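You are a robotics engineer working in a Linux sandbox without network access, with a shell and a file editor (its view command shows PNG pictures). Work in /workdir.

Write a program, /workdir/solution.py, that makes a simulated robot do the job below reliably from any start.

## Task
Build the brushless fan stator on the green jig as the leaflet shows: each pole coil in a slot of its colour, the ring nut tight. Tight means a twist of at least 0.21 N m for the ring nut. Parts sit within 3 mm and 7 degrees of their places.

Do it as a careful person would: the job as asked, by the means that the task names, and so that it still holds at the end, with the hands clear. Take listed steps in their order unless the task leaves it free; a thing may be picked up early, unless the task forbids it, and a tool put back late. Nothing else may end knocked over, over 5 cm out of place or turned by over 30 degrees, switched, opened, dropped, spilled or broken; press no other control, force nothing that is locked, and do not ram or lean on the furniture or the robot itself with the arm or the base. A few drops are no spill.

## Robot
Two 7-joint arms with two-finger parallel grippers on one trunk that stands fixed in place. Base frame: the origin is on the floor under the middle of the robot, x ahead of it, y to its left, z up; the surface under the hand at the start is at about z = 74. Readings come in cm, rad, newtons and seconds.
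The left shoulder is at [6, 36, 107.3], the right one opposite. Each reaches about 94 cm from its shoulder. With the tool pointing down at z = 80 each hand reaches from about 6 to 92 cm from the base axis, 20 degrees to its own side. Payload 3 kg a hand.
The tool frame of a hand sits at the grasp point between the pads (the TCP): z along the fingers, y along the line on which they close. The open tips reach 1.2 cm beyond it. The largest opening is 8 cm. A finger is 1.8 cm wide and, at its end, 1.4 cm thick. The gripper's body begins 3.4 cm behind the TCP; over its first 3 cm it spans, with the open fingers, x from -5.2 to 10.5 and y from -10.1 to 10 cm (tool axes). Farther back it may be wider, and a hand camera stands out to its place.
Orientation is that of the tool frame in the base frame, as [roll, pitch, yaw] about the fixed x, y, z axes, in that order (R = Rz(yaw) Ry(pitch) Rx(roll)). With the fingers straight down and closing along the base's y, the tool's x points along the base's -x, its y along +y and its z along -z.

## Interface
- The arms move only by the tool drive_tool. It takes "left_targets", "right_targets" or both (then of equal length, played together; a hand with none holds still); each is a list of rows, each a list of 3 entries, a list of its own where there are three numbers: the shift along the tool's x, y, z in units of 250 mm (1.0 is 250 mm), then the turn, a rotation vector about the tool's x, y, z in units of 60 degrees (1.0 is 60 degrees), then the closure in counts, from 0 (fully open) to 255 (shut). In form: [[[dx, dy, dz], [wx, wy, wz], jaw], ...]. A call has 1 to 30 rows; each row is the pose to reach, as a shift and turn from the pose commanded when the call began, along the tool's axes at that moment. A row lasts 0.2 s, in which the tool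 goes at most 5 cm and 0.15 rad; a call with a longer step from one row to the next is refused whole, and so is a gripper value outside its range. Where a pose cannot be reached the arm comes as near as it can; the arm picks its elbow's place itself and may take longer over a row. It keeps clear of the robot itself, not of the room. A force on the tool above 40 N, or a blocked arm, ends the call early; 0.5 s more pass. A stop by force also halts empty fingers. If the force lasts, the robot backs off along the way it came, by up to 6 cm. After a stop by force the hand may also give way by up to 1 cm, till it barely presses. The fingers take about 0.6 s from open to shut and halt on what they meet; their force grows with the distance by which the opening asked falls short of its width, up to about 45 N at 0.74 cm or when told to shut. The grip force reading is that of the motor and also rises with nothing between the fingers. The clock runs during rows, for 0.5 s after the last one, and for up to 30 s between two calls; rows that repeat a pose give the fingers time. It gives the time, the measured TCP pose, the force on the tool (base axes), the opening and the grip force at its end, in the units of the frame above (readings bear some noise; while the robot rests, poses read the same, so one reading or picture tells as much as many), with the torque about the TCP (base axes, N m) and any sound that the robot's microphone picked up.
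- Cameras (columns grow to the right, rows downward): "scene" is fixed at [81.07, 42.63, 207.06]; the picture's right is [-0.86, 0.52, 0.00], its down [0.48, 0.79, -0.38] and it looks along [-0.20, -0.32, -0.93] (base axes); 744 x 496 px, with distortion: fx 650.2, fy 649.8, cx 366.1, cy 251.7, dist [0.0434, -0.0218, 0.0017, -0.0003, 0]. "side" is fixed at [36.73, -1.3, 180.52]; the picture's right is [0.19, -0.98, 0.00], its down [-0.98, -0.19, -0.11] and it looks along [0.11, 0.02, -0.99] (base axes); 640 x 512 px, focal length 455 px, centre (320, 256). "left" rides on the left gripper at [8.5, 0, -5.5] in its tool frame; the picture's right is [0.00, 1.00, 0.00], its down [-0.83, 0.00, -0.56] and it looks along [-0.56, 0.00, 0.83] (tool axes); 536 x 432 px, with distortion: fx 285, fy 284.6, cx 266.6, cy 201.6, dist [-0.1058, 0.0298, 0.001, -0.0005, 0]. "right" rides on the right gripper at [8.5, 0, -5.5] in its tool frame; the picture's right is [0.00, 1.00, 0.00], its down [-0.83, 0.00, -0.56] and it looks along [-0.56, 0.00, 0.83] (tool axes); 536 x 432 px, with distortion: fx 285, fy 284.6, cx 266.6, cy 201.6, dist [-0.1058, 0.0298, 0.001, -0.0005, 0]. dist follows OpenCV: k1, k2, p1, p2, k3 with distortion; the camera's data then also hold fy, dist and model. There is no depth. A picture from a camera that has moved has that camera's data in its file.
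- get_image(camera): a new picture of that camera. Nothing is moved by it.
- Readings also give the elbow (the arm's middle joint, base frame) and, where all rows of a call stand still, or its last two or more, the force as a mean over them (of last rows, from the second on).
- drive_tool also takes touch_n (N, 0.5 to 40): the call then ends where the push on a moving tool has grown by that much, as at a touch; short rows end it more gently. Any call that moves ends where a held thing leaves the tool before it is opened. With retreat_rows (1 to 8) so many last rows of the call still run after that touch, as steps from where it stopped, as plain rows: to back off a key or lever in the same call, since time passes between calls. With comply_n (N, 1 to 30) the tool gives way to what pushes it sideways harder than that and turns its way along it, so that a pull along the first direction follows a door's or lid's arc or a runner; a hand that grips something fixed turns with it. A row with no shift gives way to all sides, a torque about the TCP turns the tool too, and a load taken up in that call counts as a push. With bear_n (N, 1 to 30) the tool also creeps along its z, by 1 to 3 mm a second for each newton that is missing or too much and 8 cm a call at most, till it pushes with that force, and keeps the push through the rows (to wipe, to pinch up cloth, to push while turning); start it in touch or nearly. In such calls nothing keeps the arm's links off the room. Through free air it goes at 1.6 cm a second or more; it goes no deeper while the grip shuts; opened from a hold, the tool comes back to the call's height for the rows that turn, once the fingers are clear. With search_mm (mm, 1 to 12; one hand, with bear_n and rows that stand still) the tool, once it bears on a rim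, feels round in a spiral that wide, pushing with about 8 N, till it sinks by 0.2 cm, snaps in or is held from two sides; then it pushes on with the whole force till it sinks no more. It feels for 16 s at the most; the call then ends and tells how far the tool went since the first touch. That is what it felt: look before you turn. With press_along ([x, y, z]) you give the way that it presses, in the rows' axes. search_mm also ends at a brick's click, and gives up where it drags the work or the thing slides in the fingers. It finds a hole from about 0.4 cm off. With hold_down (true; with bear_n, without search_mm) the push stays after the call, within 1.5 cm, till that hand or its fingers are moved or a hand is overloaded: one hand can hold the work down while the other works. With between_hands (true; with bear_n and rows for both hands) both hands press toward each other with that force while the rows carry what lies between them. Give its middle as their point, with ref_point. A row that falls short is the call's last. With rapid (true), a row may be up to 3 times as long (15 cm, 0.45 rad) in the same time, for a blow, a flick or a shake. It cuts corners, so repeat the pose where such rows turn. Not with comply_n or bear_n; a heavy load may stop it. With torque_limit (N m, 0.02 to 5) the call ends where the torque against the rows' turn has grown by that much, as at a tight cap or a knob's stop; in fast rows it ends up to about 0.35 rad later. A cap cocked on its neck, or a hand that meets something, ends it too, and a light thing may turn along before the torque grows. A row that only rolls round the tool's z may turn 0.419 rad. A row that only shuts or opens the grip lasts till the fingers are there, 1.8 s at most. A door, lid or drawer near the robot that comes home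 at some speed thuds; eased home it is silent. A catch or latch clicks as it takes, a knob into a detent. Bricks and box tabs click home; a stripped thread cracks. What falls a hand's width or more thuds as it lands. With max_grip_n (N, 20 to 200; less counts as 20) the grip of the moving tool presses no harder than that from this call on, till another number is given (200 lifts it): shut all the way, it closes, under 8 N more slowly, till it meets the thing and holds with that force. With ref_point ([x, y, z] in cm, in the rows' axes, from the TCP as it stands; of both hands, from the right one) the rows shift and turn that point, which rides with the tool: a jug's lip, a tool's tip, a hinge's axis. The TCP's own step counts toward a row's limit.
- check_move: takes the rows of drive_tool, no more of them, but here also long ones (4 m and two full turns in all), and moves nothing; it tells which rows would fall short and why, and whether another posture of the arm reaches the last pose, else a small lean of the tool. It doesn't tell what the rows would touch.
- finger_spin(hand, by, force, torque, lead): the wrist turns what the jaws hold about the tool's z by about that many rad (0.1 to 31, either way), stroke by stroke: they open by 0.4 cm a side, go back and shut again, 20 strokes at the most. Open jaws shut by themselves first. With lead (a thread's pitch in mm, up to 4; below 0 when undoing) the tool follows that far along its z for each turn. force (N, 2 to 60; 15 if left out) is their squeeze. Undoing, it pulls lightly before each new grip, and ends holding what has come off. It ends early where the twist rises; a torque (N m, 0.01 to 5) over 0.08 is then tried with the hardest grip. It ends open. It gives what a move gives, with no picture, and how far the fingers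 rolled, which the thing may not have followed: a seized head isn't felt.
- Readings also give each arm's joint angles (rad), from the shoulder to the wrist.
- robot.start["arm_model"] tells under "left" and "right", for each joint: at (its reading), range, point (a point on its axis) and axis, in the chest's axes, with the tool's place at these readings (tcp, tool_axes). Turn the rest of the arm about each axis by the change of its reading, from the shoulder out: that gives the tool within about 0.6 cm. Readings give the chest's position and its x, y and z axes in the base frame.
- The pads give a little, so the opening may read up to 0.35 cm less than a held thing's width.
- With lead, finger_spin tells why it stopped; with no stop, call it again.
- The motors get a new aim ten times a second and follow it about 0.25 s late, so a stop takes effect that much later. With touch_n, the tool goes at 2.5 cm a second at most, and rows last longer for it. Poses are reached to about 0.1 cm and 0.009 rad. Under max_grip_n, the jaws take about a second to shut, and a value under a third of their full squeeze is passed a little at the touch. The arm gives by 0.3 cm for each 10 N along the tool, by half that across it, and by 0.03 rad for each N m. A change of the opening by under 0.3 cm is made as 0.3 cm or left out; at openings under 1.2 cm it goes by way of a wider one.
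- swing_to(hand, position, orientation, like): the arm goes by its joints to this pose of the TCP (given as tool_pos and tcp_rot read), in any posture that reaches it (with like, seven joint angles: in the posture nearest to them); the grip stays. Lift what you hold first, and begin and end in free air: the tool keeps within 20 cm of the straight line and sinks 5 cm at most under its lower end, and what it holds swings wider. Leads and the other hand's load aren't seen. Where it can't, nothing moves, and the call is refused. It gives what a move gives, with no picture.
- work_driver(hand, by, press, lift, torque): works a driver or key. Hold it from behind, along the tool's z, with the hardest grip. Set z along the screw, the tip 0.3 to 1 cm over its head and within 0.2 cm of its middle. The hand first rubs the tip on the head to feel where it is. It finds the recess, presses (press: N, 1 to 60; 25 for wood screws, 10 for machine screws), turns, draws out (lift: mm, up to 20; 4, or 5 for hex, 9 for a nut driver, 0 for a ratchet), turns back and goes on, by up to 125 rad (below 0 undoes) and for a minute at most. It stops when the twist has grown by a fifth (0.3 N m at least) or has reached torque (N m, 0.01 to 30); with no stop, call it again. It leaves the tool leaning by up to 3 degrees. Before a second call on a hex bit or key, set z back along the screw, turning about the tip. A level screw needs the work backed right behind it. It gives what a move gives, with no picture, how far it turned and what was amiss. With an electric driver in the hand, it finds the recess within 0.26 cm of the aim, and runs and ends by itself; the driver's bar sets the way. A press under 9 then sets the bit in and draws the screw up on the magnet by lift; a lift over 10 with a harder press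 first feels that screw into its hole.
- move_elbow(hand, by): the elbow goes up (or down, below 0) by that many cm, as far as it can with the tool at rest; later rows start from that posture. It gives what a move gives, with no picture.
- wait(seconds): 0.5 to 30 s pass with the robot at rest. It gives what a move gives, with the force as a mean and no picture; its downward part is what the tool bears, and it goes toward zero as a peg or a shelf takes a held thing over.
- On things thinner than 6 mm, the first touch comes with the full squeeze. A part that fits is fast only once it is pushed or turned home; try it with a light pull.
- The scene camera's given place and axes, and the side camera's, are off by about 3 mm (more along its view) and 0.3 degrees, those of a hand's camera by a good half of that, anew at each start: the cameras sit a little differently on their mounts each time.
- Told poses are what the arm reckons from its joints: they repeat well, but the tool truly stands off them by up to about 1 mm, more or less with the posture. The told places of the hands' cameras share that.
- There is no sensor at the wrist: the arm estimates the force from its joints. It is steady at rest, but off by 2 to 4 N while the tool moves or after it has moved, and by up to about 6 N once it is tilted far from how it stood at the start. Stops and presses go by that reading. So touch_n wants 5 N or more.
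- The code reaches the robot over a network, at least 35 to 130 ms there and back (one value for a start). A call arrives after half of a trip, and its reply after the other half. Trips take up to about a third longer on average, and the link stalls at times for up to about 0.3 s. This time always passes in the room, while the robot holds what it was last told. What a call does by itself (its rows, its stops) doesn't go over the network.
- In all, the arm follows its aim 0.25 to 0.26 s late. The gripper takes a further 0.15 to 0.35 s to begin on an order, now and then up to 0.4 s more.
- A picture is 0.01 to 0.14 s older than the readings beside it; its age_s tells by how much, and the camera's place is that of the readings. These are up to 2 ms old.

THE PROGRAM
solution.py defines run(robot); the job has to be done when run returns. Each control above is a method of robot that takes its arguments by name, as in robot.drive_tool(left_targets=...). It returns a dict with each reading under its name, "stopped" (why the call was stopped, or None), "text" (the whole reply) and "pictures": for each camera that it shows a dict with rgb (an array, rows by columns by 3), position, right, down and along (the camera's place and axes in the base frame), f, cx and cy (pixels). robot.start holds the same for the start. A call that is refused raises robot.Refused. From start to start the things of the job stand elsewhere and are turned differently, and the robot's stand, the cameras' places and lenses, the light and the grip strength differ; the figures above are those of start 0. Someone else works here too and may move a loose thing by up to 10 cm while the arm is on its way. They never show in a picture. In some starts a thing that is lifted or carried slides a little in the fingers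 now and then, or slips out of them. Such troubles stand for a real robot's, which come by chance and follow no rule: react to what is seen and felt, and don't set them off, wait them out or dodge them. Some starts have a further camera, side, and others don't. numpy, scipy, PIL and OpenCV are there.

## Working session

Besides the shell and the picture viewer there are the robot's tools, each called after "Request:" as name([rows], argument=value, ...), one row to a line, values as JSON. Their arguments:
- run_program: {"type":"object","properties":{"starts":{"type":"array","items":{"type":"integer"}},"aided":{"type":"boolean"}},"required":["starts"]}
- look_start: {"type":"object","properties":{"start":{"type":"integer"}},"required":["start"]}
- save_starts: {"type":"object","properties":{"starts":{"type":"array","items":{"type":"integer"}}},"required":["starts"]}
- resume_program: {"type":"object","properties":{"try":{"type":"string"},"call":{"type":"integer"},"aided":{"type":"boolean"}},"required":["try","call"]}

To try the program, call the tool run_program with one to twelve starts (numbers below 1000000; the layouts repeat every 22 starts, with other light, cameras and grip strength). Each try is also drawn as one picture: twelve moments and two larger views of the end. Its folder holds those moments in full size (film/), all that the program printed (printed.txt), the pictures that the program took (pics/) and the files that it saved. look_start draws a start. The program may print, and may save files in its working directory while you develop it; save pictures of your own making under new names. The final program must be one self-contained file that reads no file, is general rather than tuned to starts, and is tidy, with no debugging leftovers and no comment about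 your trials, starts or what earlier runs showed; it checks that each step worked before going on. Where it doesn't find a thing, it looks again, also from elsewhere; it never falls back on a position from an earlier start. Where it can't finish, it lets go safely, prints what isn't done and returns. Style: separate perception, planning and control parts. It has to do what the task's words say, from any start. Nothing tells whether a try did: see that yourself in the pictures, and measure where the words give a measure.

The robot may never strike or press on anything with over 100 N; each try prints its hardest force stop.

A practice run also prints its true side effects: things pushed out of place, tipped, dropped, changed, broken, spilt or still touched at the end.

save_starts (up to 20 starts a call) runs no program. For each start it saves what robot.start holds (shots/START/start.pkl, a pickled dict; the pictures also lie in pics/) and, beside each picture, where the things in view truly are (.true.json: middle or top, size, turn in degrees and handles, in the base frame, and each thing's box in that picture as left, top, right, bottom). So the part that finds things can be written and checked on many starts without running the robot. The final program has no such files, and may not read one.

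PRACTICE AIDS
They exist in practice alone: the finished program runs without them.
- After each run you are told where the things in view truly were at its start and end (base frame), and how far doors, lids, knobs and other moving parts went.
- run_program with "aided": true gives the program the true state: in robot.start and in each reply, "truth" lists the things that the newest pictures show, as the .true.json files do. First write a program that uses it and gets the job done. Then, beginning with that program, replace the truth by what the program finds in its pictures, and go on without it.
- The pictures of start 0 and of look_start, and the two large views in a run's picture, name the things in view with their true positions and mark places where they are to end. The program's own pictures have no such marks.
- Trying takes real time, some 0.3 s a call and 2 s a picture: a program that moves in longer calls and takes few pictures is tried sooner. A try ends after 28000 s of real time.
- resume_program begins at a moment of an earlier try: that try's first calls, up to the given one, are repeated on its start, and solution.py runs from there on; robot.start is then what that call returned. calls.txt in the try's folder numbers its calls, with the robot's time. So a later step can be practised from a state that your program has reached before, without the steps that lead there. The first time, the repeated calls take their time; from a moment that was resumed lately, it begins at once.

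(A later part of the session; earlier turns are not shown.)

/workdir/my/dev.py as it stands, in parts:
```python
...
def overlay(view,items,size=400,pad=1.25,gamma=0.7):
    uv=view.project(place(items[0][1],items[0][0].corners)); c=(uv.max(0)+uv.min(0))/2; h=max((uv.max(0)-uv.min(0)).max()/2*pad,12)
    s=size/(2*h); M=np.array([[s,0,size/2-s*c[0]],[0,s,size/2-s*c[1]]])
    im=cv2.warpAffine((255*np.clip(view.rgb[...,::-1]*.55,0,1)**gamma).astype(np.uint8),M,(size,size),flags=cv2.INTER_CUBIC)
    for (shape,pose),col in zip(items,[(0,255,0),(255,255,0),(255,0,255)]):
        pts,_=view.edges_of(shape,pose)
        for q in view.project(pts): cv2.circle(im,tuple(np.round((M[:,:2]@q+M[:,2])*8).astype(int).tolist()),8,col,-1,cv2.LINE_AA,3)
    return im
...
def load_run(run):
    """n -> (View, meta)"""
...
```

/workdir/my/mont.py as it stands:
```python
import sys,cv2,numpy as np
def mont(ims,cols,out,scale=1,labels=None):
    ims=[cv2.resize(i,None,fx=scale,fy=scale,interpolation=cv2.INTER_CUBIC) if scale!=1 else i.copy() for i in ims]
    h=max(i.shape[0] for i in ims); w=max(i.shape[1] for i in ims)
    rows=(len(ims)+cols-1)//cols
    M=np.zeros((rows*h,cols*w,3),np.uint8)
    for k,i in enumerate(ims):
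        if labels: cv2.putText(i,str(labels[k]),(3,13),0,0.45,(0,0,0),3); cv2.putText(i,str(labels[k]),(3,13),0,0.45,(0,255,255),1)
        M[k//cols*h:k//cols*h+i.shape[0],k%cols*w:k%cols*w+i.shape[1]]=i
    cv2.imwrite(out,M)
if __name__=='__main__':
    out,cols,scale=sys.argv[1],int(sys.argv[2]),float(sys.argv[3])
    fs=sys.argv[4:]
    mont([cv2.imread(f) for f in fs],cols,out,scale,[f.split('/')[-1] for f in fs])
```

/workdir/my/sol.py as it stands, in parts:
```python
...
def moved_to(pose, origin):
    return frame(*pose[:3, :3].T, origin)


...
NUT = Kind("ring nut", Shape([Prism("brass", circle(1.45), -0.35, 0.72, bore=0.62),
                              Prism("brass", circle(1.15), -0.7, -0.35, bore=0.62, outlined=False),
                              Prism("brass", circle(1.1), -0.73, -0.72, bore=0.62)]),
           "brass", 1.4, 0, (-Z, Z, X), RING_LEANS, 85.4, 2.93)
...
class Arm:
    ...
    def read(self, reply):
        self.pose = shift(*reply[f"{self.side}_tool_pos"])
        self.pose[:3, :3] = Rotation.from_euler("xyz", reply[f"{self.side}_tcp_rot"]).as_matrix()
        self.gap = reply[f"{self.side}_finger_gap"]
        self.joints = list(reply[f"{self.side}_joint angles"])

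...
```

Request:
run_program(starts=[61,83,105,46,47,48,49,50], aided=true)

```text
start 61: the program ran to its end; ended at 843 s after 328 calls; force stops 0; side effects: none; picture: runs/028_start61/film.png
truly, at the start (base frame, cm): red pole coil middle [53.2, 9.8, 75.5], turned -111.0 degrees; yellow pole coil middle [46.2, -5.7, 75.5], turned 95.0 degrees; blue pole coil middle [64.4, 1.2, 75.5], turned 63.0 degrees; red pole coil middle [54.7, -24.8, 75.5], turned 22.0 degrees; yellow pole coil middle [71.5, 11.0, 75.5], turned -5.0 degrees; blue pole coil middle [89.4, 6.3, 75.5], turned -97.0 degrees; clamp disc middle [57.8, -48.5, 74.7], turned 99.0 degrees; nylon spacer middle [65.6, -28.2, 74.6], turned -100.0 degrees; driver board middle [65.0, -37.8, 74.7], turned -164.0 degrees; ring nut middle [52.7, -12.3, 74.7], turned -115.0 degrees; spares box left lid wing middle [55.2, 26.2, 74.1], turned to 0.0 degrees (shut 90.0, open 0.0); spares box lid flap middle [44.7, 16.9, 74.1], turned to 0.0 degrees (shut 90.0, open 0.0); stator hub middle [65.7, -17.0, 80.0], turned -90.0 degrees; spares box lid middle [44.7, 26.5, 74.1], turned to 0.0 degrees (shut 90.0, open 0.0); spares box left back ear middle [56.2, 36.6, 74.1], turned to 0.0 degrees (shut 90.0, open 0.0); top cover middle [61.9, -62.5, 76.0], turned -90.0 degrees
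truly, at the end (base frame, cm): red pole coil middle [65.7, -21.1, 78.9], turned -88.0 degrees; yellow pole coil middle [62.2, -14.9, 78.9], turned 152.0 degrees; blue pole coil middle [69.2, -15.0, 78.9], turned 31.0 degrees; red pole coil middle [65.7, -12.9, 78.9], turned 92.0 degrees; yellow pole coil middle [69.2, -19.1, 78.9], turned -29.0 degrees; blue pole coil middle [62.2, -19.0, 78.9], turned -148.0 degrees; clamp disc middle [65.7, -16.9, 80.3], turned 129.0 degrees; nylon spacer middle [65.7, -16.9, 81.6], turned -87.0 degrees; driver board middle [65.7, -16.9, 82.9], turned -155.0 degrees; ring nut middle [65.7, -17.0, 84.3], turned 109.0 degrees; leaflet middle [76.6, 49.0, 87.3], turned -90.0 degrees; top cover middle [61.9, -62.5, 76.0], turned -90.0 degrees; rotor ring middle [76.7, -54.5, 74.8], turned -90.0 degrees; spares box left side middle [56.3, 47.2, 74.1], turned to 0.0 degrees (shut 90.0, open 0.0); spares box left front ear middle [56.3, 57.9, 74.1], turned to -0.0 degrees (shut 90.0, open 0.0); wound fan stator middle [76.7, -70.5, 82.5], turned -90.0 degrees
truly, parts that move: spares box left lid wing turns from 90 (shut) to 0 (open) degrees: 0 at the start, 0 to 0 on the way, 0 at the end; spares box lid flap turns from 90 (shut) to 0 (open) degrees: 0 at the start, 0 to 0 on the way, 0 at the end; spares box lid turns from 90 (shut) to 0 (open) degrees: 0 at the start, 0 to 0 on the way, 0 at the end; spares box left back ear turns from 90 (shut) to 0 (open) degrees: 0 at the start, 0 to 0 on the way, 0 at the end; spares box back wall turns from 90 (shut) to 0 (open) degrees: -0 at the start, -0 to -0 on the way, -0 at the end; spares box right lid wing turns from 90 (shut) to 0 (open) degrees: 0 at the start, 0 to 0 on the way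, 0 at the end; spares box left side turns from 90 (shut) to 0 (open) degrees: 0 at the start, 0 to 0 on the way, 0 at the end; spares box left front ear turns from 90 (shut) to 0 (open) degrees: -0 at the start, -0 to -0 on the way, -0 at the end
Setback with the blue coil: stopped in row 13 (left hand): the held thing left the tool; the commanded pose is now the measured one
Setback with the blue coil: stopped in row 4 (left hand): the held thing left the tool; the commanded pose is now the measured one
Setback with the ring nut: stopped in row 5 (right hand): the held thing left the tool; the commanded pose is now the measured one
Setback with the ring nut: stopped in row 8 (left hand): the held thing left the tool; the commanded pose is now the measured one
The stator is built and its ring nut is tight.

start 83: the program ran to its end; ended at 946 s after 367 calls; force stops 0; side effects: none; picture: runs/028_start83/film.png
truly, at the start (base frame, cm): red pole coil middle [53.2, 9.8, 75.5], turned -111.0 degrees; yellow pole coil middle [46.2, -5.7, 75.5], turned 95.0 degrees; blue pole coil middle [64.4, 1.2, 75.5], turned 63.0 degrees; red pole coil middle [54.7, -24.8, 75.5], turned 22.0 degrees; yellow pole coil middle [71.5, 11.0, 75.5], turned -5.0 degrees; blue pole coil middle [89.4, 6.3, 75.5], turned -97.0 degrees; clamp disc middle [57.8, -48.5, 74.7], turned 99.0 degrees; nylon spacer middle [65.6, -28.2, 74.6], turned -100.0 degrees; driver board middle [65.0, -37.8, 74.7], turned -164.0 degrees; ring nut middle [52.7, -12.3, 74.7], turned -115.0 degrees; spares box lid flap middle [44.7, 16.9, 74.1], turned to 0.0 degrees (shut 90.0, open 0.0); spares box left lid wing middle [55.2, 26.2, 74.1], turned to 0.0 degrees (shut 90.0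, open 0.0); spares box lid middle [44.7, 26.5, 74.1], turned to 0.0 degrees (shut 90.0, open 0.0); spares box right lid wing middle [34.2, 26.2, 74.1], turned to 0.0 degrees (shut 90.0, open 0.0); top cover middle [61.9, -62.5, 76.0], turned -90.0 degrees; spares box left back ear middle [56.2, 36.6, 74.1], turned to 0.0 degrees (shut 90.0, open 0.0)
truly, at the end (base frame, cm): red pole coil middle [65.7, -12.9, 78.9], turned 90.0 degrees; yellow pole coil middle [62.2, -14.9, 78.9], turned 150.0 degrees; blue pole coil middle [69.2, -15.0, 78.9], turned 30.0 degrees; red pole coil middle [65.7, -21.1, 78.9], turned -90.0 degrees; yellow pole coil middle [69.2, -19.0, 78.9], turned -30.0 degrees; blue pole coil middle [62.2, -19.0, 78.9], turned -149.0 degrees; clamp disc middle [65.7, -17.0, 80.3], turned 130.0 degrees; nylon spacer middle [65.7, -17.0, 81.6], turned -99.0 degrees; driver board middle [65.7, -17.0, 82.9], turned -147.0 degrees; ring nut middle [65.7, -17.0, 84.3], turned -102.0 degrees; leaflet middle [76.6, 49.0, 87.3], turned -90.0 degrees; top cover middle [61.9, -62.5, 76.0], turned -90.0 degrees; rotor ring middle [76.7, -54.5, 74.8], turned -90.0 degrees; spares box left side middle [56.3, 47.2, 74.1], turned to 0.0 degrees (shut 90.0, open 0.0); spares box left front ear middle [56.3, 57.9, 74.1], turned to -0.0 degrees (shut 90.0, open 0.0); wound fan stator middle [76.7, -70.5, 82.5], turned -90.0 degrees
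truly, parts that move: spares box lid flap turns from 90 (shut) to 0 (open) degrees: 0 at the start, 0 to 0 on the way, 0 at the end; spares box left lid wing turns from 90 (shut) to 0 (open) degrees: 0 at the start, 0 to 0 on the way, 0 at the end; spares box lid turns from 90 (shut) to 0 (open) degrees: 0 at the start, 0 to 0 on the way, 0 at the end; spares box right lid wing turns from 90 (shut) to 0 (open) degrees: 0 at the start, 0 to 0 on the way, 0 at the end; spares box left back ear turns from 90 (shut) to 0 (open) degrees: 0 at the start, 0 to 0 on the way, 0 at the end; spares box left side turns from 90 (shut) to 0 (open) degrees: 0 at the start, 0 to 0 on the way, 0 at the end; spares box left front ear turns from 90 (shut) to 0 (open) degrees: -0 at the start, -0 to -0 on the way, -0 at the end
Setback with the red coil: stopped in row 5 (right hand): the held thing left the tool; the commanded pose is now the measured one
Setback with the yellow coil: stopped in row 4 (right hand): the held thing left the tool; the commanded pose is now the measured one
Setback with the yellow coil: stopped in row 4 (right hand): the held thing left the tool; the commanded pose is now the measured one
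Setback with the blue coil: stopped in row 5 (left hand): the held thing left the tool; the commanded pose is now the measured one
The stator is built and its ring nut is tight.

start 105: the program ran to its end; ended at 625 s after 229 calls; force stops 0; side effects: none; picture: runs/028_start105/film.png
truly, at the start (base frame, cm): red pole coil middle [53.2, 9.8, 75.5], turned -111.0 degrees; yellow pole coil middle [46.2, -5.7, 75.5], turned 95.0 degrees; blue pole coil middle [64.4, 1.2, 75.5], turned 63.0 degrees; red pole coil middle [54.7, -24.8, 75.5], turned 22.0 degrees; yellow pole coil middle [71.5, 11.0, 75.5], turned -5.0 degrees; blue pole coil middle [89.4, 6.3, 75.5], turned -97.0 degrees; clamp disc middle [57.8, -48.5, 74.7], turned 99.0 degrees; nylon spacer middle [65.6, -28.2, 74.6], turned -100.0 degrees; driver board middle [65.0, -37.8, 74.7], turned -164.0 degrees; ring nut middle [52.7, -12.3, 74.7], turned -115.0 degrees; stator hub middle [65.7, -17.0, 80.0], turned -90.0 degrees; top cover middle [61.9, -62.5, 76.0], turned -90.0 degrees; rotor ring middle [76.7, -54.5, 74.8], turned -90.0 degrees; spares box left lid wing middle [55.3, 26.2, 74.1], turned to 0.0 degrees (shut 90.0, open 0.0); spares box lid flap middle [44.7, 16.9, 74.1], turned to 0.0 degrees (shut 90.0, open 0.0); leaflet middle [93.2, -21.6, 87.3], turned -90.0 degrees
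truly, at the end (base frame, cm): red pole coil middle [65.7, -21.1, 78.9], turned -88.0 degrees; yellow pole coil middle [62.2, -14.9, 78.9], turned 149.0 degrees; blue pole coil middle [69.2, -15.0, 78.9], turned 32.0 degrees; red pole coil middle [65.7, -13.0, 78.9], turned 92.0 degrees; yellow pole coil middle [69.2, -19.1, 78.9], turned -29.0 degrees; blue pole coil middle [62.2, -19.0, 78.9], turned -149.0 degrees; clamp disc middle [65.6, -17.0, 80.3], turned 129.0 degrees; nylon spacer middle [65.7, -17.0, 81.6], turned -105.0 degrees; driver board middle [65.7, -17.1, 82.9], turned -150.0 degrees; ring nut middle [65.7, -17.0, 84.3], turned -100.0 degrees; leaflet middle [76.6, 49.0, 87.3], turned -90.0 degrees; top cover middle [61.9, -62.5, 76.0], turned -90.0 degrees; rotor ring middle [76.7, -54.5, 74.8], turned -90.0 degrees; spares box left side middle [56.3, 47.2, 74.1], turned to 0.0 degrees (shut 90.0, open 0.0); spares box left front ear middle [56.3, 57.9, 74.1], turned to -0.0 degrees (shut 90.0, open 0.0); wound fan stator middle [76.7, -70.5, 82.5], turned -90.0 degrees
truly, parts that move: spares box left lid wing turns from 90 (shut) to 0 (open) degrees: 0 at the start, 0 to 0 on the way, 0 at the end; spares box lid flap turns from 90 (shut) to 0 (open) degrees: 0 at the start, 0 to 0 on the way, 0 at the end; spares box lid turns from 90 (shut) to 0 (open) degrees: 0 at the start, 0 to 0 on the way, 0 at the end; spares box right lid wing turns from 90 (shut) to 0 (open) degrees: 0 at the start, 0 to 0 on the way, 0 at the end; spares box left back ear turns from 90 (shut) to 0 (open) degrees: 0 at the start, 0 to 0 on the way, 0 at the end; spares box front wall turns from 90 (shut) to 0 (open) degrees: -0 at the start, -0 to -0 on the way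, -0 at the end; spares box wall top turns from 90 (shut) to 0 (open) degrees: -0 at the start, -0 to -0 on the way, -0 at the end; spares box left side turns from 90 (shut) to 0 (open) degrees: 0 at the start, 0 to 0 on the way, 0 at the end
The stator is built and its ring nut is tight.

start 46: the program ran to its end; ended at 780 s after 250 calls; force stops 0; side effects: none; picture: runs/028_start46/film.png
truly, at the start (base frame, cm): red pole coil middle [47.5, 5.4, 75.5], turned 100.0 degrees; yellow pole coil middle [76.6, 4.2, 75.5], turned -92.0 degrees; blue pole coil middle [49.5, -6.0, 75.5], turned 63.0 degrees; red pole coil middle [48.7, -28.3, 75.5], turned 47.0 degrees; yellow pole coil middle [73.1, -25.1, 75.5], turned 100.0 degrees; blue pole coil middle [60.0, -4.6, 75.5], turned -110.0 degrees; clamp disc middle [53.9, -38.4, 74.7], turned -41.0 degrees; nylon spacer middle [63.8, -34.8, 74.6], turned 120.0 degrees; driver board middle [75.3, -37.6, 74.7], turned 14.0 degrees; ring nut middle [63.7, -48.2, 74.7], turned 119.0 degrees; spares box lid flap middle [44.7, 16.9, 74.1], turned to 0.0 degrees (shut 90.0, open 0.0); top cover middle [61.9, -62.5, 76.0], turned -90.0 degrees; spares box right lid wing middle [34.2, 26.2, 74.1], turned to 0.0 degrees (shut 90.0, open 0.0)
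truly, at the end (base frame, cm): red pole coil middle [65.7, -12.9, 78.9], turned 91.0 degrees; yellow pole coil middle [69.2, -19.1, 78.9], turned -30.0 degrees; blue pole coil middle [69.2, -15.0, 78.9], turned 30.0 degrees; red pole coil middle [65.7, -21.1, 78.9], turned -88.0 degrees; yellow pole coil middle [62.2, -14.9, 78.9], turned 151.0 degrees; blue pole coil middle [62.2, -19.0, 78.9], turned -149.0 degrees; clamp disc middle [65.7, -17.0, 80.3], turned -46.0 degrees; nylon spacer middle [65.7, -17.0, 81.6], turned 120.0 degrees; driver board middle [65.7, -17.0, 82.9], turned 25.0 degrees; ring nut middle [65.7, -17.0, 84.3], turned 124.0 degrees; leaflet middle [76.6, 49.0, 87.3], turned -90.0 degrees; top cover middle [61.9, -62.5, 76.0], turned -90.0 degrees; rotor ring middle [76.7, -54.5, 74.8], turned -90.0 degrees; spares box left side middle [56.3, 47.2, 74.1], turned to 0.0 degrees (shut 90.0, open 0.0); spares box left front ear middle [56.3, 57.9, 74.1], turned to -0.0 degrees (shut 90.0, open 0.0); wound fan stator middle [76.7, -70.5, 82.5], turned -90.0 degrees
truly, parts that move: spares box lid flap turns from 90 (shut) to 0 (open) degrees: 0 at the start, 0 to 0 on the way, 0 at the end; spares box right lid wing turns from 90 (shut) to 0 (open) degrees: 0 at the start, 0 to 0 on the way, 0 at the end; spares box lid turns from 90 (shut) to 0 (open) degrees: 0 at the start, 0 to 0 on the way, 0 at the end; spares box left lid wing turns from 90 (shut) to 0 (open) degrees: 0 at the start, 0 to 0 on the way, 0 at the end; spares box left back ear turns from 90 (shut) to 0 (open) degrees: 0 at the start, 0 to 0 on the way, 0 at the end; spares box left side turns from 90 (shut) to 0 (open) degrees: 0 at the start, 0 to 0 on the way, 0 at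 the end; spares box left front ear turns from 90 (shut) to 0 (open) degrees: -0 at the start, -0 to -0 on the way, -0 at the end
Setback with the yellow coil: stopped in row 5 (right hand): the held thing left the tool; the commanded pose is now the measured one
The stator is built and its ring nut is tight.

start 47: the program ran to its end; ended at 612 s after 229 calls; force stops 0; side effects: none; picture: runs/028_start47/film.png
truly, at the start (base frame, cm): red pole coil middle [77.8, 8.8, 75.5], turned 25.0 degrees; yellow pole coil middle [66.2, 17.2, 75.5], turned 82.0 degrees; blue pole coil middle [75.0, -12.8, 75.5], turned -31.0 degrees; red pole coil middle [43.7, 12.8, 75.5], turned 28.0 degrees; yellow pole coil middle [77.1, 18.1, 75.5], turned 9.0 degrees; blue pole coil middle [51.9, 3.4, 75.5], turned 133.0 degrees; clamp disc middle [46.0, -26.6, 74.7], turned -176.0 degrees; nylon spacer middle [57.1, -22.0, 74.6], turned -138.0 degrees; driver board middle [74.2, -24.8, 74.7], turned 120.0 degrees; ring nut middle [49.9, -15.7, 74.7], turned -32.0 degrees; top cover middle [61.9, -47.5, 76.0], turned -90.0 degrees; stator hub middle [65.7, -2.0, 80.0], turned -90.0 degrees; spares box lid flap middle [44.7, 31.9, 74.1], turned to 0.0 degrees (shut 90.0, open 0.0); rotor ring middle [76.7, -39.5, 74.8], turned -90.0 degrees; spares box left lid wing middle [55.3, 41.2, 74.1], turned to 0.0 degrees (shut 90.0, open 0.0)
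truly, at the end (base frame, cm): red pole coil middle [65.7, -6.1, 78.9], turned -88.0 degrees; yellow pole coil middle [62.2, 0.0, 78.9], turned 151.0 degrees; blue pole coil middle [69.2, 0.0, 78.9], turned 31.0 degrees; red pole coil middle [65.7, 2.0, 78.9], turned 91.0 degrees; yellow pole coil middle [69.2, -4.1, 78.9], turned -29.0 degrees; blue pole coil middle [62.2, -4.1, 78.9], turned -148.0 degrees; clamp disc middle [65.7, -2.1, 80.3], turned -177.0 degrees; nylon spacer middle [65.7, -2.1, 81.6], turned -140.0 degrees; driver board middle [65.7, -2.0, 82.9], turned 152.0 degrees; ring nut middle [65.7, -2.0, 84.3], turned -50.0 degrees; leaflet middle [76.6, 64.0, 87.3], turned -90.0 degrees; wound fan stator middle [76.7, -55.5, 82.5], turned -90.0 degrees; top cover middle [61.9, -47.5, 76.0], turned -90.0 degrees; wooden stator ring middle [76.7, -55.5, 75.0], turned -90.0 degrees; spares box left back ear middle [56.3, 51.6, 74.1], turned to 0.0 degrees (shut 90.0, open 0.0); bottom cover middle [64.1, -68.0, 77.1], turned -90.0 degrees
truly, parts that move: spares box lid flap turns from 90 (shut) to 0 (open) degrees: 0 at the start, 0 to 0 on the way, 0 at the end; spares box left lid wing turns from 90 (shut) to 0 (open) degrees: 0 at the start, 0 to 0 on the way, 0 at the end; spares box left back ear turns from 90 (shut) to 0 (open) degrees: 0 at the start, 0 to 0 on the way, 0 at the end; spares box left side turns from 90 (shut) to 0 (open) degrees: 0 at the start, 0 to 0 on the way, 0 at the end; spares box lid turns from 90 (shut) to 0 (open) degrees: 0 at the start, 0 to 0 on the way, 0 at the end; spares box right lid wing turns from 90 (shut) to 0 (open) degrees: 0 at the start, 0 to 0 on the way, 0 at the end
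Setback with the yellow coil: stopped in row 4 (left hand): the held thing left the tool; the commanded pose is now the measured one
Setback with the yellow coil: the fingers met something on the way down
The stator is built and its ring nut is tight.

start 48: the program ran to its end; ended at 613 s after 234 calls; force stops 0; side effects: none; picture: runs/028_start48/film.png
truly, at the start (base frame, cm): red pole coil middle [59.8, 10.7, 75.5], turned -148.0 degrees; yellow pole coil middle [55.2, -14.0, 75.5], turned -126.0 degrees; blue pole coil middle [76.2, -11.2, 75.5], turned 165.0 degrees; red pole coil middle [56.8, 19.3, 75.5], turned 113.0 degrees; yellow pole coil middle [82.3, 14.8, 75.5], turned 25.0 degrees; blue pole coil middle [49.2, 14.6, 75.5], turned -60.0 degrees; clamp disc middle [64.2, -19.9, 74.7], turned 71.0 degrees; nylon spacer middle [38.1, -22.4, 74.6], turned 51.0 degrees; driver board middle [74.9, -26.9, 74.7], turned 105.0 degrees; ring nut middle [55.0, -0.3, 74.7], turned -173.0 degrees; top cover middle [61.9, -52.5, 76.0], turned -90.0 degrees; spares box lid flap middle [44.7, 26.9, 74.1], turned to 0.0 degrees (shut 90.0, open 0.0); stator hub middle [65.7, -7.0, 80.0], turned -90.0 degrees; spares box left lid wing middle [55.3, 36.2, 74.1], turned to 0.0 degrees (shut 90.0, open 0.0); spares box lid middle [44.7, 36.5, 74.1], turned to 0.0 degrees (shut 90.0, open 0.0); rotor ring middle [76.7, -44.5, 74.8], turned -90.0 degrees
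truly, at the end (base frame, cm): red pole coil middle [65.7, -11.1, 78.9], turned -88.0 degrees; yellow pole coil middle [69.2, -9.1, 78.9], turned -31.0 degrees; blue pole coil middle [69.2, -5.0, 78.9], turned 31.0 degrees; red pole coil middle [65.7, -3.0, 78.9], turned 93.0 degrees; yellow pole coil middle [62.2, -5.0, 78.9], turned 150.0 degrees; blue pole coil middle [62.2, -9.0, 78.9], turned -149.0 degrees; clamp disc middle [65.7, -7.0, 80.3], turned 69.0 degrees; nylon spacer middle [65.7, -7.0, 81.6], turned 45.0 degrees; driver board middle [65.7, -7.0, 82.9], turned 148.0 degrees; ring nut middle [65.7, -7.0, 84.3], turned 129.0 degrees; leaflet middle [76.6, 59.0, 87.3], turned -90.0 degrees; top cover middle [61.9, -52.5, 76.0], turned -90.0 degrees; wound fan stator middle [76.7, -60.5, 82.5], turned -90.0 degrees; rotor ring middle [76.7, -44.5, 74.8], turned -90.0 degrees; spares box left side middle [56.3, 57.2, 74.1], turned to 0.0 degrees (shut 90.0, open 0.0); spares box left back ear middle [56.3, 46.6, 74.1], turned to 0.0 degrees (shut 90.0, open 0.0)
truly, parts that move: spares box lid flap turns from 90 (shut) to 0 (open) degrees: 0 at the start, 0 to 0 on the way, 0 at the end; spares box left lid wing turns from 90 (shut) to 0 (open) degrees: 0 at the start, 0 to 0 on the way, 0 at the end; spares box lid turns from 90 (shut) to 0 (open) degrees: 0 at the start, 0 to 0 on the way, 0 at the end; spares box right lid wing turns from 90 (shut) to 0 (open) degrees: 0 at the start, 0 to 0 on the way, 0 at the end; spares box left back ear turns from 90 (shut) to 0 (open) degrees: 0 at the start, 0 to 0 on the way, 0 at the end; spares box left side turns from 90 (shut) to 0 (open) degrees: 0 at the start, 0 to 0 on the way, 0 at the end; spares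 box left front ear turns from 90 (shut) to 0 (open) degrees: -0 at the start, -0 to -0 on the way, -0 at the end; spares box back wall turns from 90 (shut) to 0 (open) degrees: -0 at the start, -0 to -0 on the way, -0 at the end
The stator is built and its ring nut is tight.

start 49: the program ran to its end; ended at 834 s after 255 calls; force stops 0; side effects: none; picture: runs/028_start49/film.png
truly, at the start (base frame, cm): red pole coil middle [68.4, -12.5, 75.5], turned -77.0 degrees; yellow pole coil middle [70.8, 21.2, 75.5], turned -19.0 degrees; blue pole coil middle [54.9, 15.3, 75.5], turned 140.0 degrees; red pole coil middle [85.5, 0.7, 75.5], turned -159.0 degrees; yellow pole coil middle [84.6, 24.1, 75.5], turned 33.0 degrees; blue pole coil middle [60.7, 6.2, 75.5], turned 141.0 degrees; clamp disc middle [52.7, -22.5, 74.7], turned -131.0 degrees; nylon spacer middle [71.8, 8.1, 74.6], turned -110.0 degrees; driver board middle [80.4, -23.7, 74.7], turned 80.0 degrees; ring nut middle [70.3, -28.4, 74.7], turned -175.0 degrees; spares box lid flap middle [54.7, 31.9, 74.1], turned to 0.0 degrees (shut 90.0, open 0.0); spares box lid middle [54.7, 41.5, 74.1], turned to 0.0 degrees (shut 90.0, open 0.0); stator hub middle [75.7, -2.0, 80.0], turned -90.0 degrees; spares box right lid wing middle [44.2, 41.2, 74.1], turned to 0.0 degrees (shut 90.0, open 0.0); spares box left lid wing middle [65.3, 41.2, 74.1], turned to 0.0 degrees (shut 90.0, open 0.0)
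truly, at the end (base frame, cm): red pole coil middle [75.7, 2.0, 78.9], turned 91.0 degrees; yellow pole coil middle [72.2, 0.0, 78.9], turned 151.0 degrees; blue pole coil middle [79.2, 0.0, 78.9], turned 30.0 degrees; red pole coil middle [75.6, -6.1, 78.9], turned -91.0 degrees; yellow pole coil middle [79.2, -4.1, 78.9], turned -31.0 degrees; blue pole coil middle [72.2, -4.0, 78.9], turned -150.0 degrees; clamp disc middle [75.7, -2.0, 80.3], turned -132.0 degrees; nylon spacer middle [75.7, -2.0, 81.6], turned -110.0 degrees; driver board middle [75.7, -2.0, 82.9], turned 88.0 degrees; ring nut middle [75.7, -2.0, 84.3], turned 163.0 degrees; top cover middle [71.9, -47.5, 76.0], turned -90.0 degrees; spares box left back ear middle [66.3, 51.6, 74.1], turned to 0.0 degrees (shut 90.0, open 0.0); leaflet middle [86.6, 64.0, 87.3], turned -90.0 degrees; spares box left side middle [66.3, 62.2, 74.1], turned to 0.0 degrees (shut 90.0, open 0.0); spares box left lid wing middle [65.3, 41.2, 74.1], turned to 0.0 degrees (shut 90.0, open 0.0); spares box back wall middle [54.7, 51.6, 74.1], turned to -0.0 degrees (shut 90.0, open 0.0)
truly, parts that move: spares box lid flap turns from 90 (shut) to 0 (open) degrees: 0 at the start, 0 to 0 on the way, 0 at the end; spares box lid turns from 90 (shut) to 0 (open) degrees: 0 at the start, 0 to 0 on the way, 0 at the end; spares box right lid wing turns from 90 (shut) to 0 (open) degrees: 0 at the start, 0 to 0 on the way, 0 at the end; spares box left lid wing turns from 90 (shut) to 0 (open) degrees: 0 at the start, 0 to 0 on the way, 0 at the end; spares box left side turns from 90 (shut) to 0 (open) degrees: 0 at the start, 0 to 0 on the way, 0 at the end; spares box back wall turns from 90 (shut) to 0 (open) degrees: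 -0 at the start, -0 to -0 on the way, -0 at the end; spares box left back ear turns from 90 (shut) to 0 (open) degrees: 0 at the start, 0 to 0 on the way, 0 at the end
The stator is built and its ring nut is tight.

start 50: the program ran to its end; ended at 657 s after 233 calls; force stops 0; side effects: none; picture: runs/028_start50/film.png
truly, at the start (base frame, cm): red pole coil middle [63.9, -23.9, 75.5], turned -18.0 degrees; yellow pole coil middle [76.0, -20.4, 75.5], turned 157.0 degrees; blue pole coil middle [71.8, 3.3, 75.5], turned 129.0 degrees; red pole coil middle [79.7, 1.5, 75.5], turned 77.0 degrees; yellow pole coil middle [83.2, 15.6, 75.5], turned 62.0 degrees; blue pole coil middle [46.7, 6.0, 75.5], turned 128.0 degrees; clamp disc middle [55.6, -36.3, 74.7], turned 3.0 degrees; nylon spacer middle [64.4, 1.4, 74.6], turned -6.0 degrees; driver board middle [69.0, -36.6, 74.7], turned -111.0 degrees; ring nut middle [54.0, -24.7, 74.7], turned -44.0 degrees; spares box lid flap middle [44.7, 21.9, 74.1], turned to 0.0 degrees (shut 90.0, open 0.0); stator hub middle [65.7, -12.0, 80.0], turned -90.0 degrees; spares box left lid wing middle [55.2, 31.2, 74.1], turned to 0.0 degrees (shut 90.0, open 0.0); spares box lid middle [44.7, 31.5, 74.1], turned to 0.0 degrees (shut 90.0, open 0.0); spares box right lid wing middle [34.2, 31.2, 74.1], turned to 0.0 degrees (shut 90.0, open 0.0); top cover middle [61.9, -57.5, 76.0], turned -90.0 degrees
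truly, at the end (base frame, cm): red pole coil middle [65.7, -7.9, 78.9], turned 92.0 degrees; yellow pole coil middle [69.2, -14.1, 78.9], turned -29.0 degrees; blue pole coil middle [62.2, -14.0, 78.9], turned -149.0 degrees; red pole coil middle [65.6, -16.1, 78.9], turned -89.0 degrees; yellow pole coil middle [62.2, -9.9, 78.9], turned 151.0 degrees; blue pole coil middle [69.2, -10.0, 78.9], turned 32.0 degrees; clamp disc middle [65.7, -12.0, 80.3], turned 36.0 degrees; nylon spacer middle [65.7, -12.0, 81.6], turned 19.0 degrees; driver board middle [65.7, -12.0, 82.9], turned -91.0 degrees; ring nut middle [65.7, -12.0, 84.3], turned -67.0 degrees; leaflet middle [76.6, 54.0, 87.3], turned -90.0 degrees; top cover middle [61.9, -57.5, 76.0], turned -90.0 degrees; rotor ring middle [76.7, -49.5, 74.8], turned -90.0 degrees; wound fan stator middle [76.7, -65.5, 82.5], turned -90.0 degrees; spares box left side middle [56.3, 52.2, 74.1], turned to 0.0 degrees (shut 90.0, open 0.0); spares box left back ear middle [56.2, 41.6, 74.1], turned to 0.0 degrees (shut 90.0, open 0.0)
truly, parts that move: spares box lid flap turns from 90 (shut) to 0 (open) degrees: 0 at the start, 0 to 0 on the way, 0 at the end; spares box left lid wing turns from 90 (shut) to 0 (open) degrees: 0 at the start, 0 to 0 on the way, 0 at the end; spares box lid turns from 90 (shut) to 0 (open) degrees: 0 at the start, 0 to 0 on the way, 0 at the end; spares box right lid wing turns from 90 (shut) to 0 (open) degrees: 0 at the start, 0 to 0 on the way, 0 at the end; spares box left back ear turns from 90 (shut) to 0 (open) degrees: 0 at the start, 0 to 0 on the way, 0 at the end; spares box left side turns from 90 (shut) to 0 (open) degrees: 0 at the start, 0 to 0 on the way, 0 at the end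; spares box left front ear turns from 90 (shut) to 0 (open) degrees: -0 at the start, -0 to -0 on the way, -0 at the end
The stator is built and its ring nut is tight.
```

```bash
cd /workdir; python3 my/rep.py 028 | grep -v "holds\|seen \|PRINT\| NUT" | cut -c1-200; cat > my/t37.py <<'E'
import re,glob
for f in sorted(glob.glob('/workdir/runs/02[3-9]*/log.txt')+glob.glob('/workdir/runs/03*/log.txt')):
    s=open(f).read()
    d=re.findall(r'DONE pic\d+ driver board q(\S+) .*?(\d+)deg TRUE \[.*?82\.9\] y(\S+)',s); n=re.findall(r' NUT (\S+) TRUE \[(.*?)\] \S+ \S+ TRUE \[.*?\] y(\S+)',s)
    h=re.findall(r'hold pic\d+ .*\|\S+ \S+ (\S+)\) TRUE \[.*?\] y(\S+)',s.split('CHOOSE driver board')[-1].split('CHOOSE')[0])
    w=lambda y:(float(y)-30+30)%60-30
    if d and n: print(f.split('/')[-2],'held',[(w(a),w(b)) for a,b in h],'placed',w(d[-1][2]),'tight',w(n[-1][2]),'drag',w(n[-1][2])-w(d[-1][2]),'nut z',n[-1][0][:5])
E
python3 my/t37.py
```

```text
== 028_start46 780 c250 END
   429 c216  FELT driver board True 
   461 c236  FELT ring nut True 
  plan rR rR yR yL> yR yR bR bL cR nR dR rR
== 028_start47 612 c229 END
   153 c69  DONE pic19 yellow coil q-0.11 [-0.23 -0.16  0.11] 5deg TRUE [68.2, 16.7, 75.5] y88.0 t0
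   205 c93  DONE pic25 yellow coil q-0.25 [-0.18 -0.15 -0.07] 5deg TRUE [69.2, -4.0, 78.9] y-30.0 t0
   433 c214  ROUND (65.65 -2.06 86.24|-180 0 -105)
  plan rR rL yL yL yL yR bR bR cR nR dR rR
== 028_start48 613 c234 END
   426 c222  FELT ring nut True 
  plan rL rR yL yL> yL bL bR cR nR dR rR
== 028_start49 834 c255 END
   477 c225  FELT driver board True 
  plan rR rL> rL yL yL> yR bR bR cR nL dR rR
== 028_start50 657 c233 END
   365 c162  ROUND (65.73 -12.07 81.78|-180 0 -105)
   468 c218  ROUND (65.88 -11.89 86.30|180 -0 -122)
  plan rR rL> rL yL yR bR bR cR nR dR rR
== 028_start61 843 c328 END
   383 c167  DONE pic33 blue coil q-0.01 [0.28 0.14 0.04] 4deg TRUE [69.2, -15.0, 78.9] y30.0 t0
   452 c200  ROUND (65.76 -16.87 81.79|180 -0 -120)
   482 c216  ROUND (65.67 -17.09 82.58|-180 1 -120)
   531 c249  FELT driver board True 
   651 c306  ROUND (65.96 -16.80 86.24|180 0 -120)
   665 c316  FELT ring nut True 
  plan rR rR yR yR bR bL> bL bR> bL bL cR nR dR rR rR> rL> rR
== 028_start83 946 c367 END
   252 c115  DONE pic26 yellow coil q-0.20 [ 0.31 -0.13  0.07] 1deg TRUE [46.8, -5.5, 75.5] y92.0 t0
   667 c298  ROUND (65.77 -16.95 82.60|-180 0 -120)
   715 c331  FELT driver board True 
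   753 c345  ROUND (65.89 -16.71 86.32|179 0 -120)
   767 c355  FELT ring nut True 
  plan rR rR rR> rR> rR yR yR yR yR bR bL> bL bR> bL cR nR dR rR
== 028_start105 625 c229 END
   357 c158  ROUND (65.65 -16.92 81.77|-180 -0 -120)
   360 c161  DONE pic32 clamp disc q0.84 [-0.07 -0.08  0.28] 1deg TRUE [65.7, -16.9, 80.3] y131.0 t0
   439 c214  ROUND (65.69 -16.95 86.37|180 0 -120)
  plan rR rR yR yR bR bL> bL cR nR dR rR
024_start15 held [(1.0, 1.0)] placed 0.0 tight -2.0 drag -2.0 nut z 84.52
024_start16 held [(-1.0, 0.0)] placed 0.0 tight -1.0 drag -1.0 nut z 84.32
024_start18 held [(0.0, 0.0)] placed 0.0 tight -2.0 drag -2.0 nut z 84.52
024_start20 held [(0.0, 0.0)] placed -1.0 tight -3.0 drag -2.0 nut z 84.52
024_start21 held [(-1.0, 0.0)] placed 0.0 tight -1.0 drag -1.0 nut z 84.52
025_start22 held [(1.0, 0.0)] placed 0.0 tight -3.0 drag -3.0 nut z 84.52
025_start23 held [(0.0, 0.0)] placed 1.0 tight -2.0 drag -3.0 nut z 84.52
025_start24 held [(0.0, 0.0)] placed -1.0 tight -3.0 drag -2.0 nut z 84.52
025_start25 held [(0.0, 0.0)] placed 0.0 tight -1.0 drag -1.0 nut z 84.52
025_start26 held [(1.0, 0.0)] placed -1.0 tight -2.0 drag -1.0 nut z 84.52
025_start27 held [(1.0, 0.0)] placed 0.0 tight -3.0 drag -3.0 nut z 84.52
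025_start28 held [(0.0, 0.0)] placed 1.0 tight -1.0 drag -2.0 nut z 84.52
025_start29 held [(-1.0, 0.0)] placed 0.0 tight 0.0 drag 0.0 nut z 84.52
025_start30 held [(1.0, 0.0)] placed -1.0 tight -2.0 drag -1.0 nut z 84.52
025_start31 held [(-1.0, -1.0)] placed 0.0 tight -3.0 drag -3.0 nut z 84.52
025_start32 held [(1.0, 0.0)] placed 0.0 tight 0.0 drag 0.0 nut z 84.52
025_start41 held [(1.0, 0.0)] placed -1.0 tight -5.0 drag -4.0 nut z 84.52
028_start105 held [(0.0, 0.0)] placed 2.0 tight 0.0 drag -2.0 nut z 84.52
028_start46 held [(1.0, 0.0)] placed 0.0 tight -5.0 drag -5.0 nut z 84.52
028_start47 held [(0.0, -1.0)] placed 2.0 tight 2.0 drag 0.0 nut z 84.52
028_start48 held [(1.0, 0.0)] placed 0.0 tight -2.0 drag -2.0 nut z 84.52
028_start49 held [(0.0, 0.0)] placed 2.0 tight -2.0 drag -4.0 nut z 84.52
028_start50 held [(1.0, 0.0)] placed 2.0 tight -1.0 drag -3.0 nut z 84.52
028_start61 held [(1.0, 0.0)] placed 1.0 tight -5.0 drag -6.0 nut z 84.52
028_start83 held [(-1.0, -1.0)] placed 2.0 tight 3.0 drag 1.0 nut z 84.52
```

```bash
cd /workdir; for s in 47 50 61 83 105; do grep -B3 ROUND runs/028_start$s/log.txt | grep -E "hold pic|feel True|ROUND" | cut -c1-150; grep -o "bearings {[^}]*}" runs/028_start$s/log.txt; done
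```

```text
409 c208  hold pic45 (0.21 -0.00 0.85|tip -0.3) gap 2.83 q0.83 (65.64 -2.27 87.03|-1 -0 -0) TRUE [65.7, -2.0, 86.9] y-32.0 t0 cpu 0
416 c213  feel True [ 0.02 -0.04  0.83] z86.78
433 c214  ROUND (65.65 -2.06 86.24|-180 0 -105)
bearings {'left': '(65.68 -2.03 79.60|0 0 90)', 'right': '(65.71 -2.06 79.60|0 0 90)'}
343 c156  hold pic31 (-0.06 0.01 1.07|tip 0.9) gap 2.48 q0.85 (65.74 -12.00 86.85|0 -1 30) TRUE [65.7, -12.1, 86.9] y32.0 t0 cpu 0
351 c161  feel True [-0.03 -0.01  2.78] z84.78
365 c162  ROUND (65.73 -12.07 81.78|-180 0 -105)
444 c212  hold pic40 (0.15 0.02 0.85|tip -0.4) gap 2.82 q0.77 (65.63 -12.20 87.12|-0 0 0) TRUE [65.7, -12.0, 87.0] y-49.0 t1 cpu 0
451 c217  feel True [-0.04 -0.03  0.81] z86.76
468 c218  ROUND (65.88 -11.89 86.30|180 -0 -122)
bearings {'left': '(65.72 -11.98 79.60|0 0 90)', 'right': '(65.76 -12.05 79.60|0 0 90)'}
437 c194  hold pic38 (-0.07 0.01 0.99|tip 0.6) gap 2.45 q0.85 (65.77 -17.06 86.94|0 -1 30) TRUE [65.8, -17.1, 87.0] y131.0 t0 cpu 0
444 c199  feel True [-0.    0.    2.98] z84.98
452 c200  ROUND (65.76 -16.87 81.79|180 -0 -120)
468 c211  hold pic41 (0.13 0.00 0.84|tip -0.7) gap 2.48 q0.55 (65.53 -17.26 87.08|-1 0 1) TRUE [65.7, -17.0, 86.9] y-75.0 t0 cpu 0
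474 c215  feel True [ 0.01 -0.05  2.65] z84.79
482 c216  ROUND (65.67 -17.09 82.58|-180 1 -120)
627 c300  hold pic54 (0.14 0.01 0.83|tip -1.5) gap 2.9 q0.79 (65.51 -17.30 87.12|-1 0 -30) TRUE [65.6, -17.2, 87.0] y159.0 t0 cpu 0
633 c305  feel True [0.03 0.04 0.87] z86.80
651 c306  ROUND (65.96 -16.80 86.24|180 0 -120)
bearings {'left': '(65.69 -16.98 79.60|0 0 90)', 'right': '(65.66 -17.05 79.60|0 0 90)'}
659 c294  hold pic65 (0.03 0.00 1.00|tip 1.2) gap 2.52 q0.51 (65.71 -16.90 86.98|1 -1 0) TRUE [65.7, -16.9, 86.9] y-100.0 t0 cpu 0
664 c297  feel True [ 0.07 -0.    2.53] z84.83
667 c298  ROUND (65.77 -16.95 82.60|-180 0 -120)
729 c339  hold pic71 (0.22 0.00 0.87|tip -0.9) gap 2.83 q0.76 (65.62 -17.17 87.07|-0 1 30) TRUE [65.6, -17.2, 87.0] y-84.0 t0 cpu 0
736 c344  feel True [-0.02 -0.02  0.77] z86.74
753 c345  ROUND (65.89 -16.71 86.32|179 0 -120)
bearings {'left': '(65.77 -16.91 79.60|0 0 90)', 'right': '(65.72 -16.95 79.60|0 0 90)'}
340 c152  hold pic31 (-0.14 0.02 1.09|tip 0.6) gap 2.43 q0.82 (65.55 -16.79 86.88|0 -1 30) TRUE [65.6, -16.9, 86.9] y130.0 t1 cpu 0
347 c157  feel True [0.07 0.02 2.92] z84.92
357 c158  ROUND (65.65 -16.92 81.77|-180 -0 -120)
430 c208  hold pic40 (0.18 0.01 0.85|tip -1.8) gap 2.83 q0.90 (65.44 -16.96 87.13|-1 2 30) TRUE [65.6, -16.9, 87.0] y-84.0 t1 cpu 0
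436 c213  feel True [0.01 0.05 0.98] z86.93
439 c214  ROUND (65.69 -16.95 86.37|180 0 -120)
bearings {'left': '(65.74 -17.06 79.60|0 0 90)', 'right': '(65.60 -16.96 79.60|0 0 90)'}
```

```bash
cd /workdir; cat > my/t38.py <<'E'
import re,glob,collections,numpy as np,sys
S=collections.defaultdict(list)
for f in sorted(glob.glob('/workdir/runs/0*/log.txt')):
    if f.split('/')[-2]<(sys.argv[1] if len(sys.argv)>1 else '024'): continue
    L=open(f).read().split('\n'); exp=None
    for i,l in enumerate(L):
        if 'CHOOSE' in l: k=l.split()[4]; exp=None
        if ' grasp gap' in l: exp=np.array(re.findall(r'\((\S+) (\S+) (\S+)\|tip (\S+)\)',l)[0],float)
        if ' hold pic' in l and exp is not None:
            h=np.array(re.findall(r'\((\S+) (\S+) (\S+)\|tip (\S+)\)',l)[0],float)
            rnd=any('ROUND' in q for q in L[i+1:i+4])
            S[k].append([*(h-exp),rnd]); exp=None
np.set_printoptions(precision=2,suppress=True,linewidth=150)
for k,v in S.items():
    v=np.array(v); m=np.median(v,axis=0); d=np.abs(v-m); ok=(d[:,0]<.2)&(d[:,2]<.2)&(d[:,3]<4)
    print(k,len(v),'median',m[:4],'sd',v[ok].std(axis=0)[:4],'round %d'%v[:,4].sum()); print('   outliers',[list(r.round(2)) for r in v[~ok]].__repr__().replace('np.float64','').replace('(','').replace(')',''))
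    if k!='coil': print('   x when round',np.sort(v[v[:,4]>0,0]),'else',np.sort(v[v[:,4]==0,0]))
E
python3 my/t38.py
```

```text
coil 218 median [ 0.    0.01 -0.02  0.3 ] sd [0.05 0.01 0.05 0.62] round 0
   outliers [[-0.03, 0.01, 0.54, 0.9, 0.0], [0.0, 0.04, 0.31, 1.5, 0.0], [-0.09, 0.03, 0.19, 0.4, 0.0], [0.17, -0.0, -0.09, -4.0, 0.0], [0.2, 0.01, 0.19, -1.9, 0.0], [-0.03, 0.01, -0.38, -12.4, 0.0], [-0.02, 0.01, 0.28, -0.1, 0.0], [0.04, 0.0, 0.33, 0.4, 0.0]]
disc 34 median [-0.06  0.01  0.05  0.6 ] sd [0.06 0.01 0.03 0.51] round 5
   outliers []
   x when round [-0.14 -0.13 -0.08 -0.08 -0.04] else [-0.17 -0.16 -0.13 -0.12 -0.1  -0.1  -0.08 -0.08 -0.08 -0.07 -0.07 -0.07 -0.06 -0.05 -0.04 -0.02 -0.01 -0.01 -0.01 -0.01 -0.01  0.    0.    0.01
  0.02  0.02  0.02  0.04  0.06]
spacer 38 median [-0.03  0.   -0.01  1.1 ] sd [0.08 0.01 0.1  1.11] round 10
   outliers [[-0.15, 0.01, 0.2, -1.1, 0.0], [0.08, 0.0, -0.24, -1.2, 1.0], [-0.17, 0.01, 0.2, -1.1, 0.0], [-0.11, -0.0, 0.23, -1.9, 0.0], [0.28, 0.0, 0.82, -5.9, 1.0]]
   x when round [-0.16 -0.16 -0.09 -0.07  0.    0.04  0.06  0.08  0.1   0.28] else [-0.17 -0.16 -0.16 -0.16 -0.15 -0.14 -0.13 -0.13 -0.11 -0.1  -0.09 -0.08 -0.06 -0.03 -0.03 -0.02 -0.01  0.01  0.02  0.02  0.03  0.03  0.04  0.04
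  0.04  0.05  0.06  0.12]
board 34 median [-0.04  0.01 -0.01  0.3 ] sd [0.06 0.02 0.03 0.22] round 2
   outliers []
   x when round [-0.15 -0.02] else [-0.14 -0.12 -0.12 -0.11 -0.1  -0.1  -0.08 -0.08 -0.08 -0.07 -0.06 -0.05 -0.05 -0.05 -0.04 -0.04 -0.04 -0.04 -0.03 -0.02 -0.02 -0.01  0.    0.01
  0.02  0.02  0.02  0.02  0.04  0.05  0.05  0.09]
nut 33 median [ 0.16  0.   -0.15 -1.2 ] sd [0.04 0.01 0.04 0.69] round 16
   outliers []
   x when round [0.08 0.09 0.09 0.11 0.14 0.14 0.14 0.14 0.16 0.16 0.17 0.17 0.17 0.19 0.2  0.2 ] else [0.   0.1  0.12 0.13 0.14 0.15 0.15 0.15 0.16 0.16 0.16 0.16 0.17 0.18 0.18 0.19 0.19]
```

```bash
cd /workdir/my; sed -n 12,19p dev.py; cat > t39.py <<'E'
from dev import *
import re
def holds(kind,runs):
    for run in runs:
        L=open(f'/workdir/runs/{run}/log.txt').read().split('\n'); exp=None
        for l in L:
            if 'CHOOSE' in l: k=l.split()[4]; exp=None
            if ' grasp gap' in l: exp=np.array(re.findall(r'\((\S+) (\S+) (\S+)\|tip (\S+)\)',l)[0],float)
            if ' hold pic' in l and exp is not None:
                if k==kind: yield run,int(re.findall(r'pic(\d+)',l)[0]),exp
                exp=None
RUNS=sorted(os.path.basename(d) for d in glob.glob('/workdir/runs/02[4578]*'))
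if __name__=='__main__':
    ims=[]
    for run,n,exp in list(holds('nut',RUNS))[::5][:6]:
        V,M=load_run(run); v=V[n]; P=np.array(M[n]['load'][1]); P=moved_to(P,exp[:3])
        ims.append(overlay(v,[(NUT.shape,v.tool@P)],size=420))
    cv2.imwrite('o.png',np.vstack([np.hstack(ims[:3]),np.hstack(ims[3:6])]))
E
python3 t39.py
```

```text
def overlay(view,items,size=400,pad=1.25,gamma=0.7):
    uv=view.project(place(items[0][1],items[0][0].corners)); c=(uv.max(0)+uv.min(0))/2; h=max((uv.max(0)-uv.min(0)).max()/2*pad,12)
    s=size/(2*h); M=np.array([[s,0,size/2-s*c[0]],[0,s,size/2-s*c[1]]])
    im=cv2.warpAffine((255*np.clip(view.rgb[...,::-1]*.55,0,1)**gamma).astype(np.uint8),M,(size,size),flags=cv2.INTER_CUBIC)
    for (shape,pose),col in zip(items,[(0,255,0),(255,255,0),(255,0,255)]):
        pts,_=view.edges_of(shape,pose)
        for q in view.project(pts): cv2.circle(im,tuple(np.round((M[:,:2]@q+M[:,2])*8).astype(int).tolist()),8,col,-1,cv2.LINE_AA,3)
    return im
```

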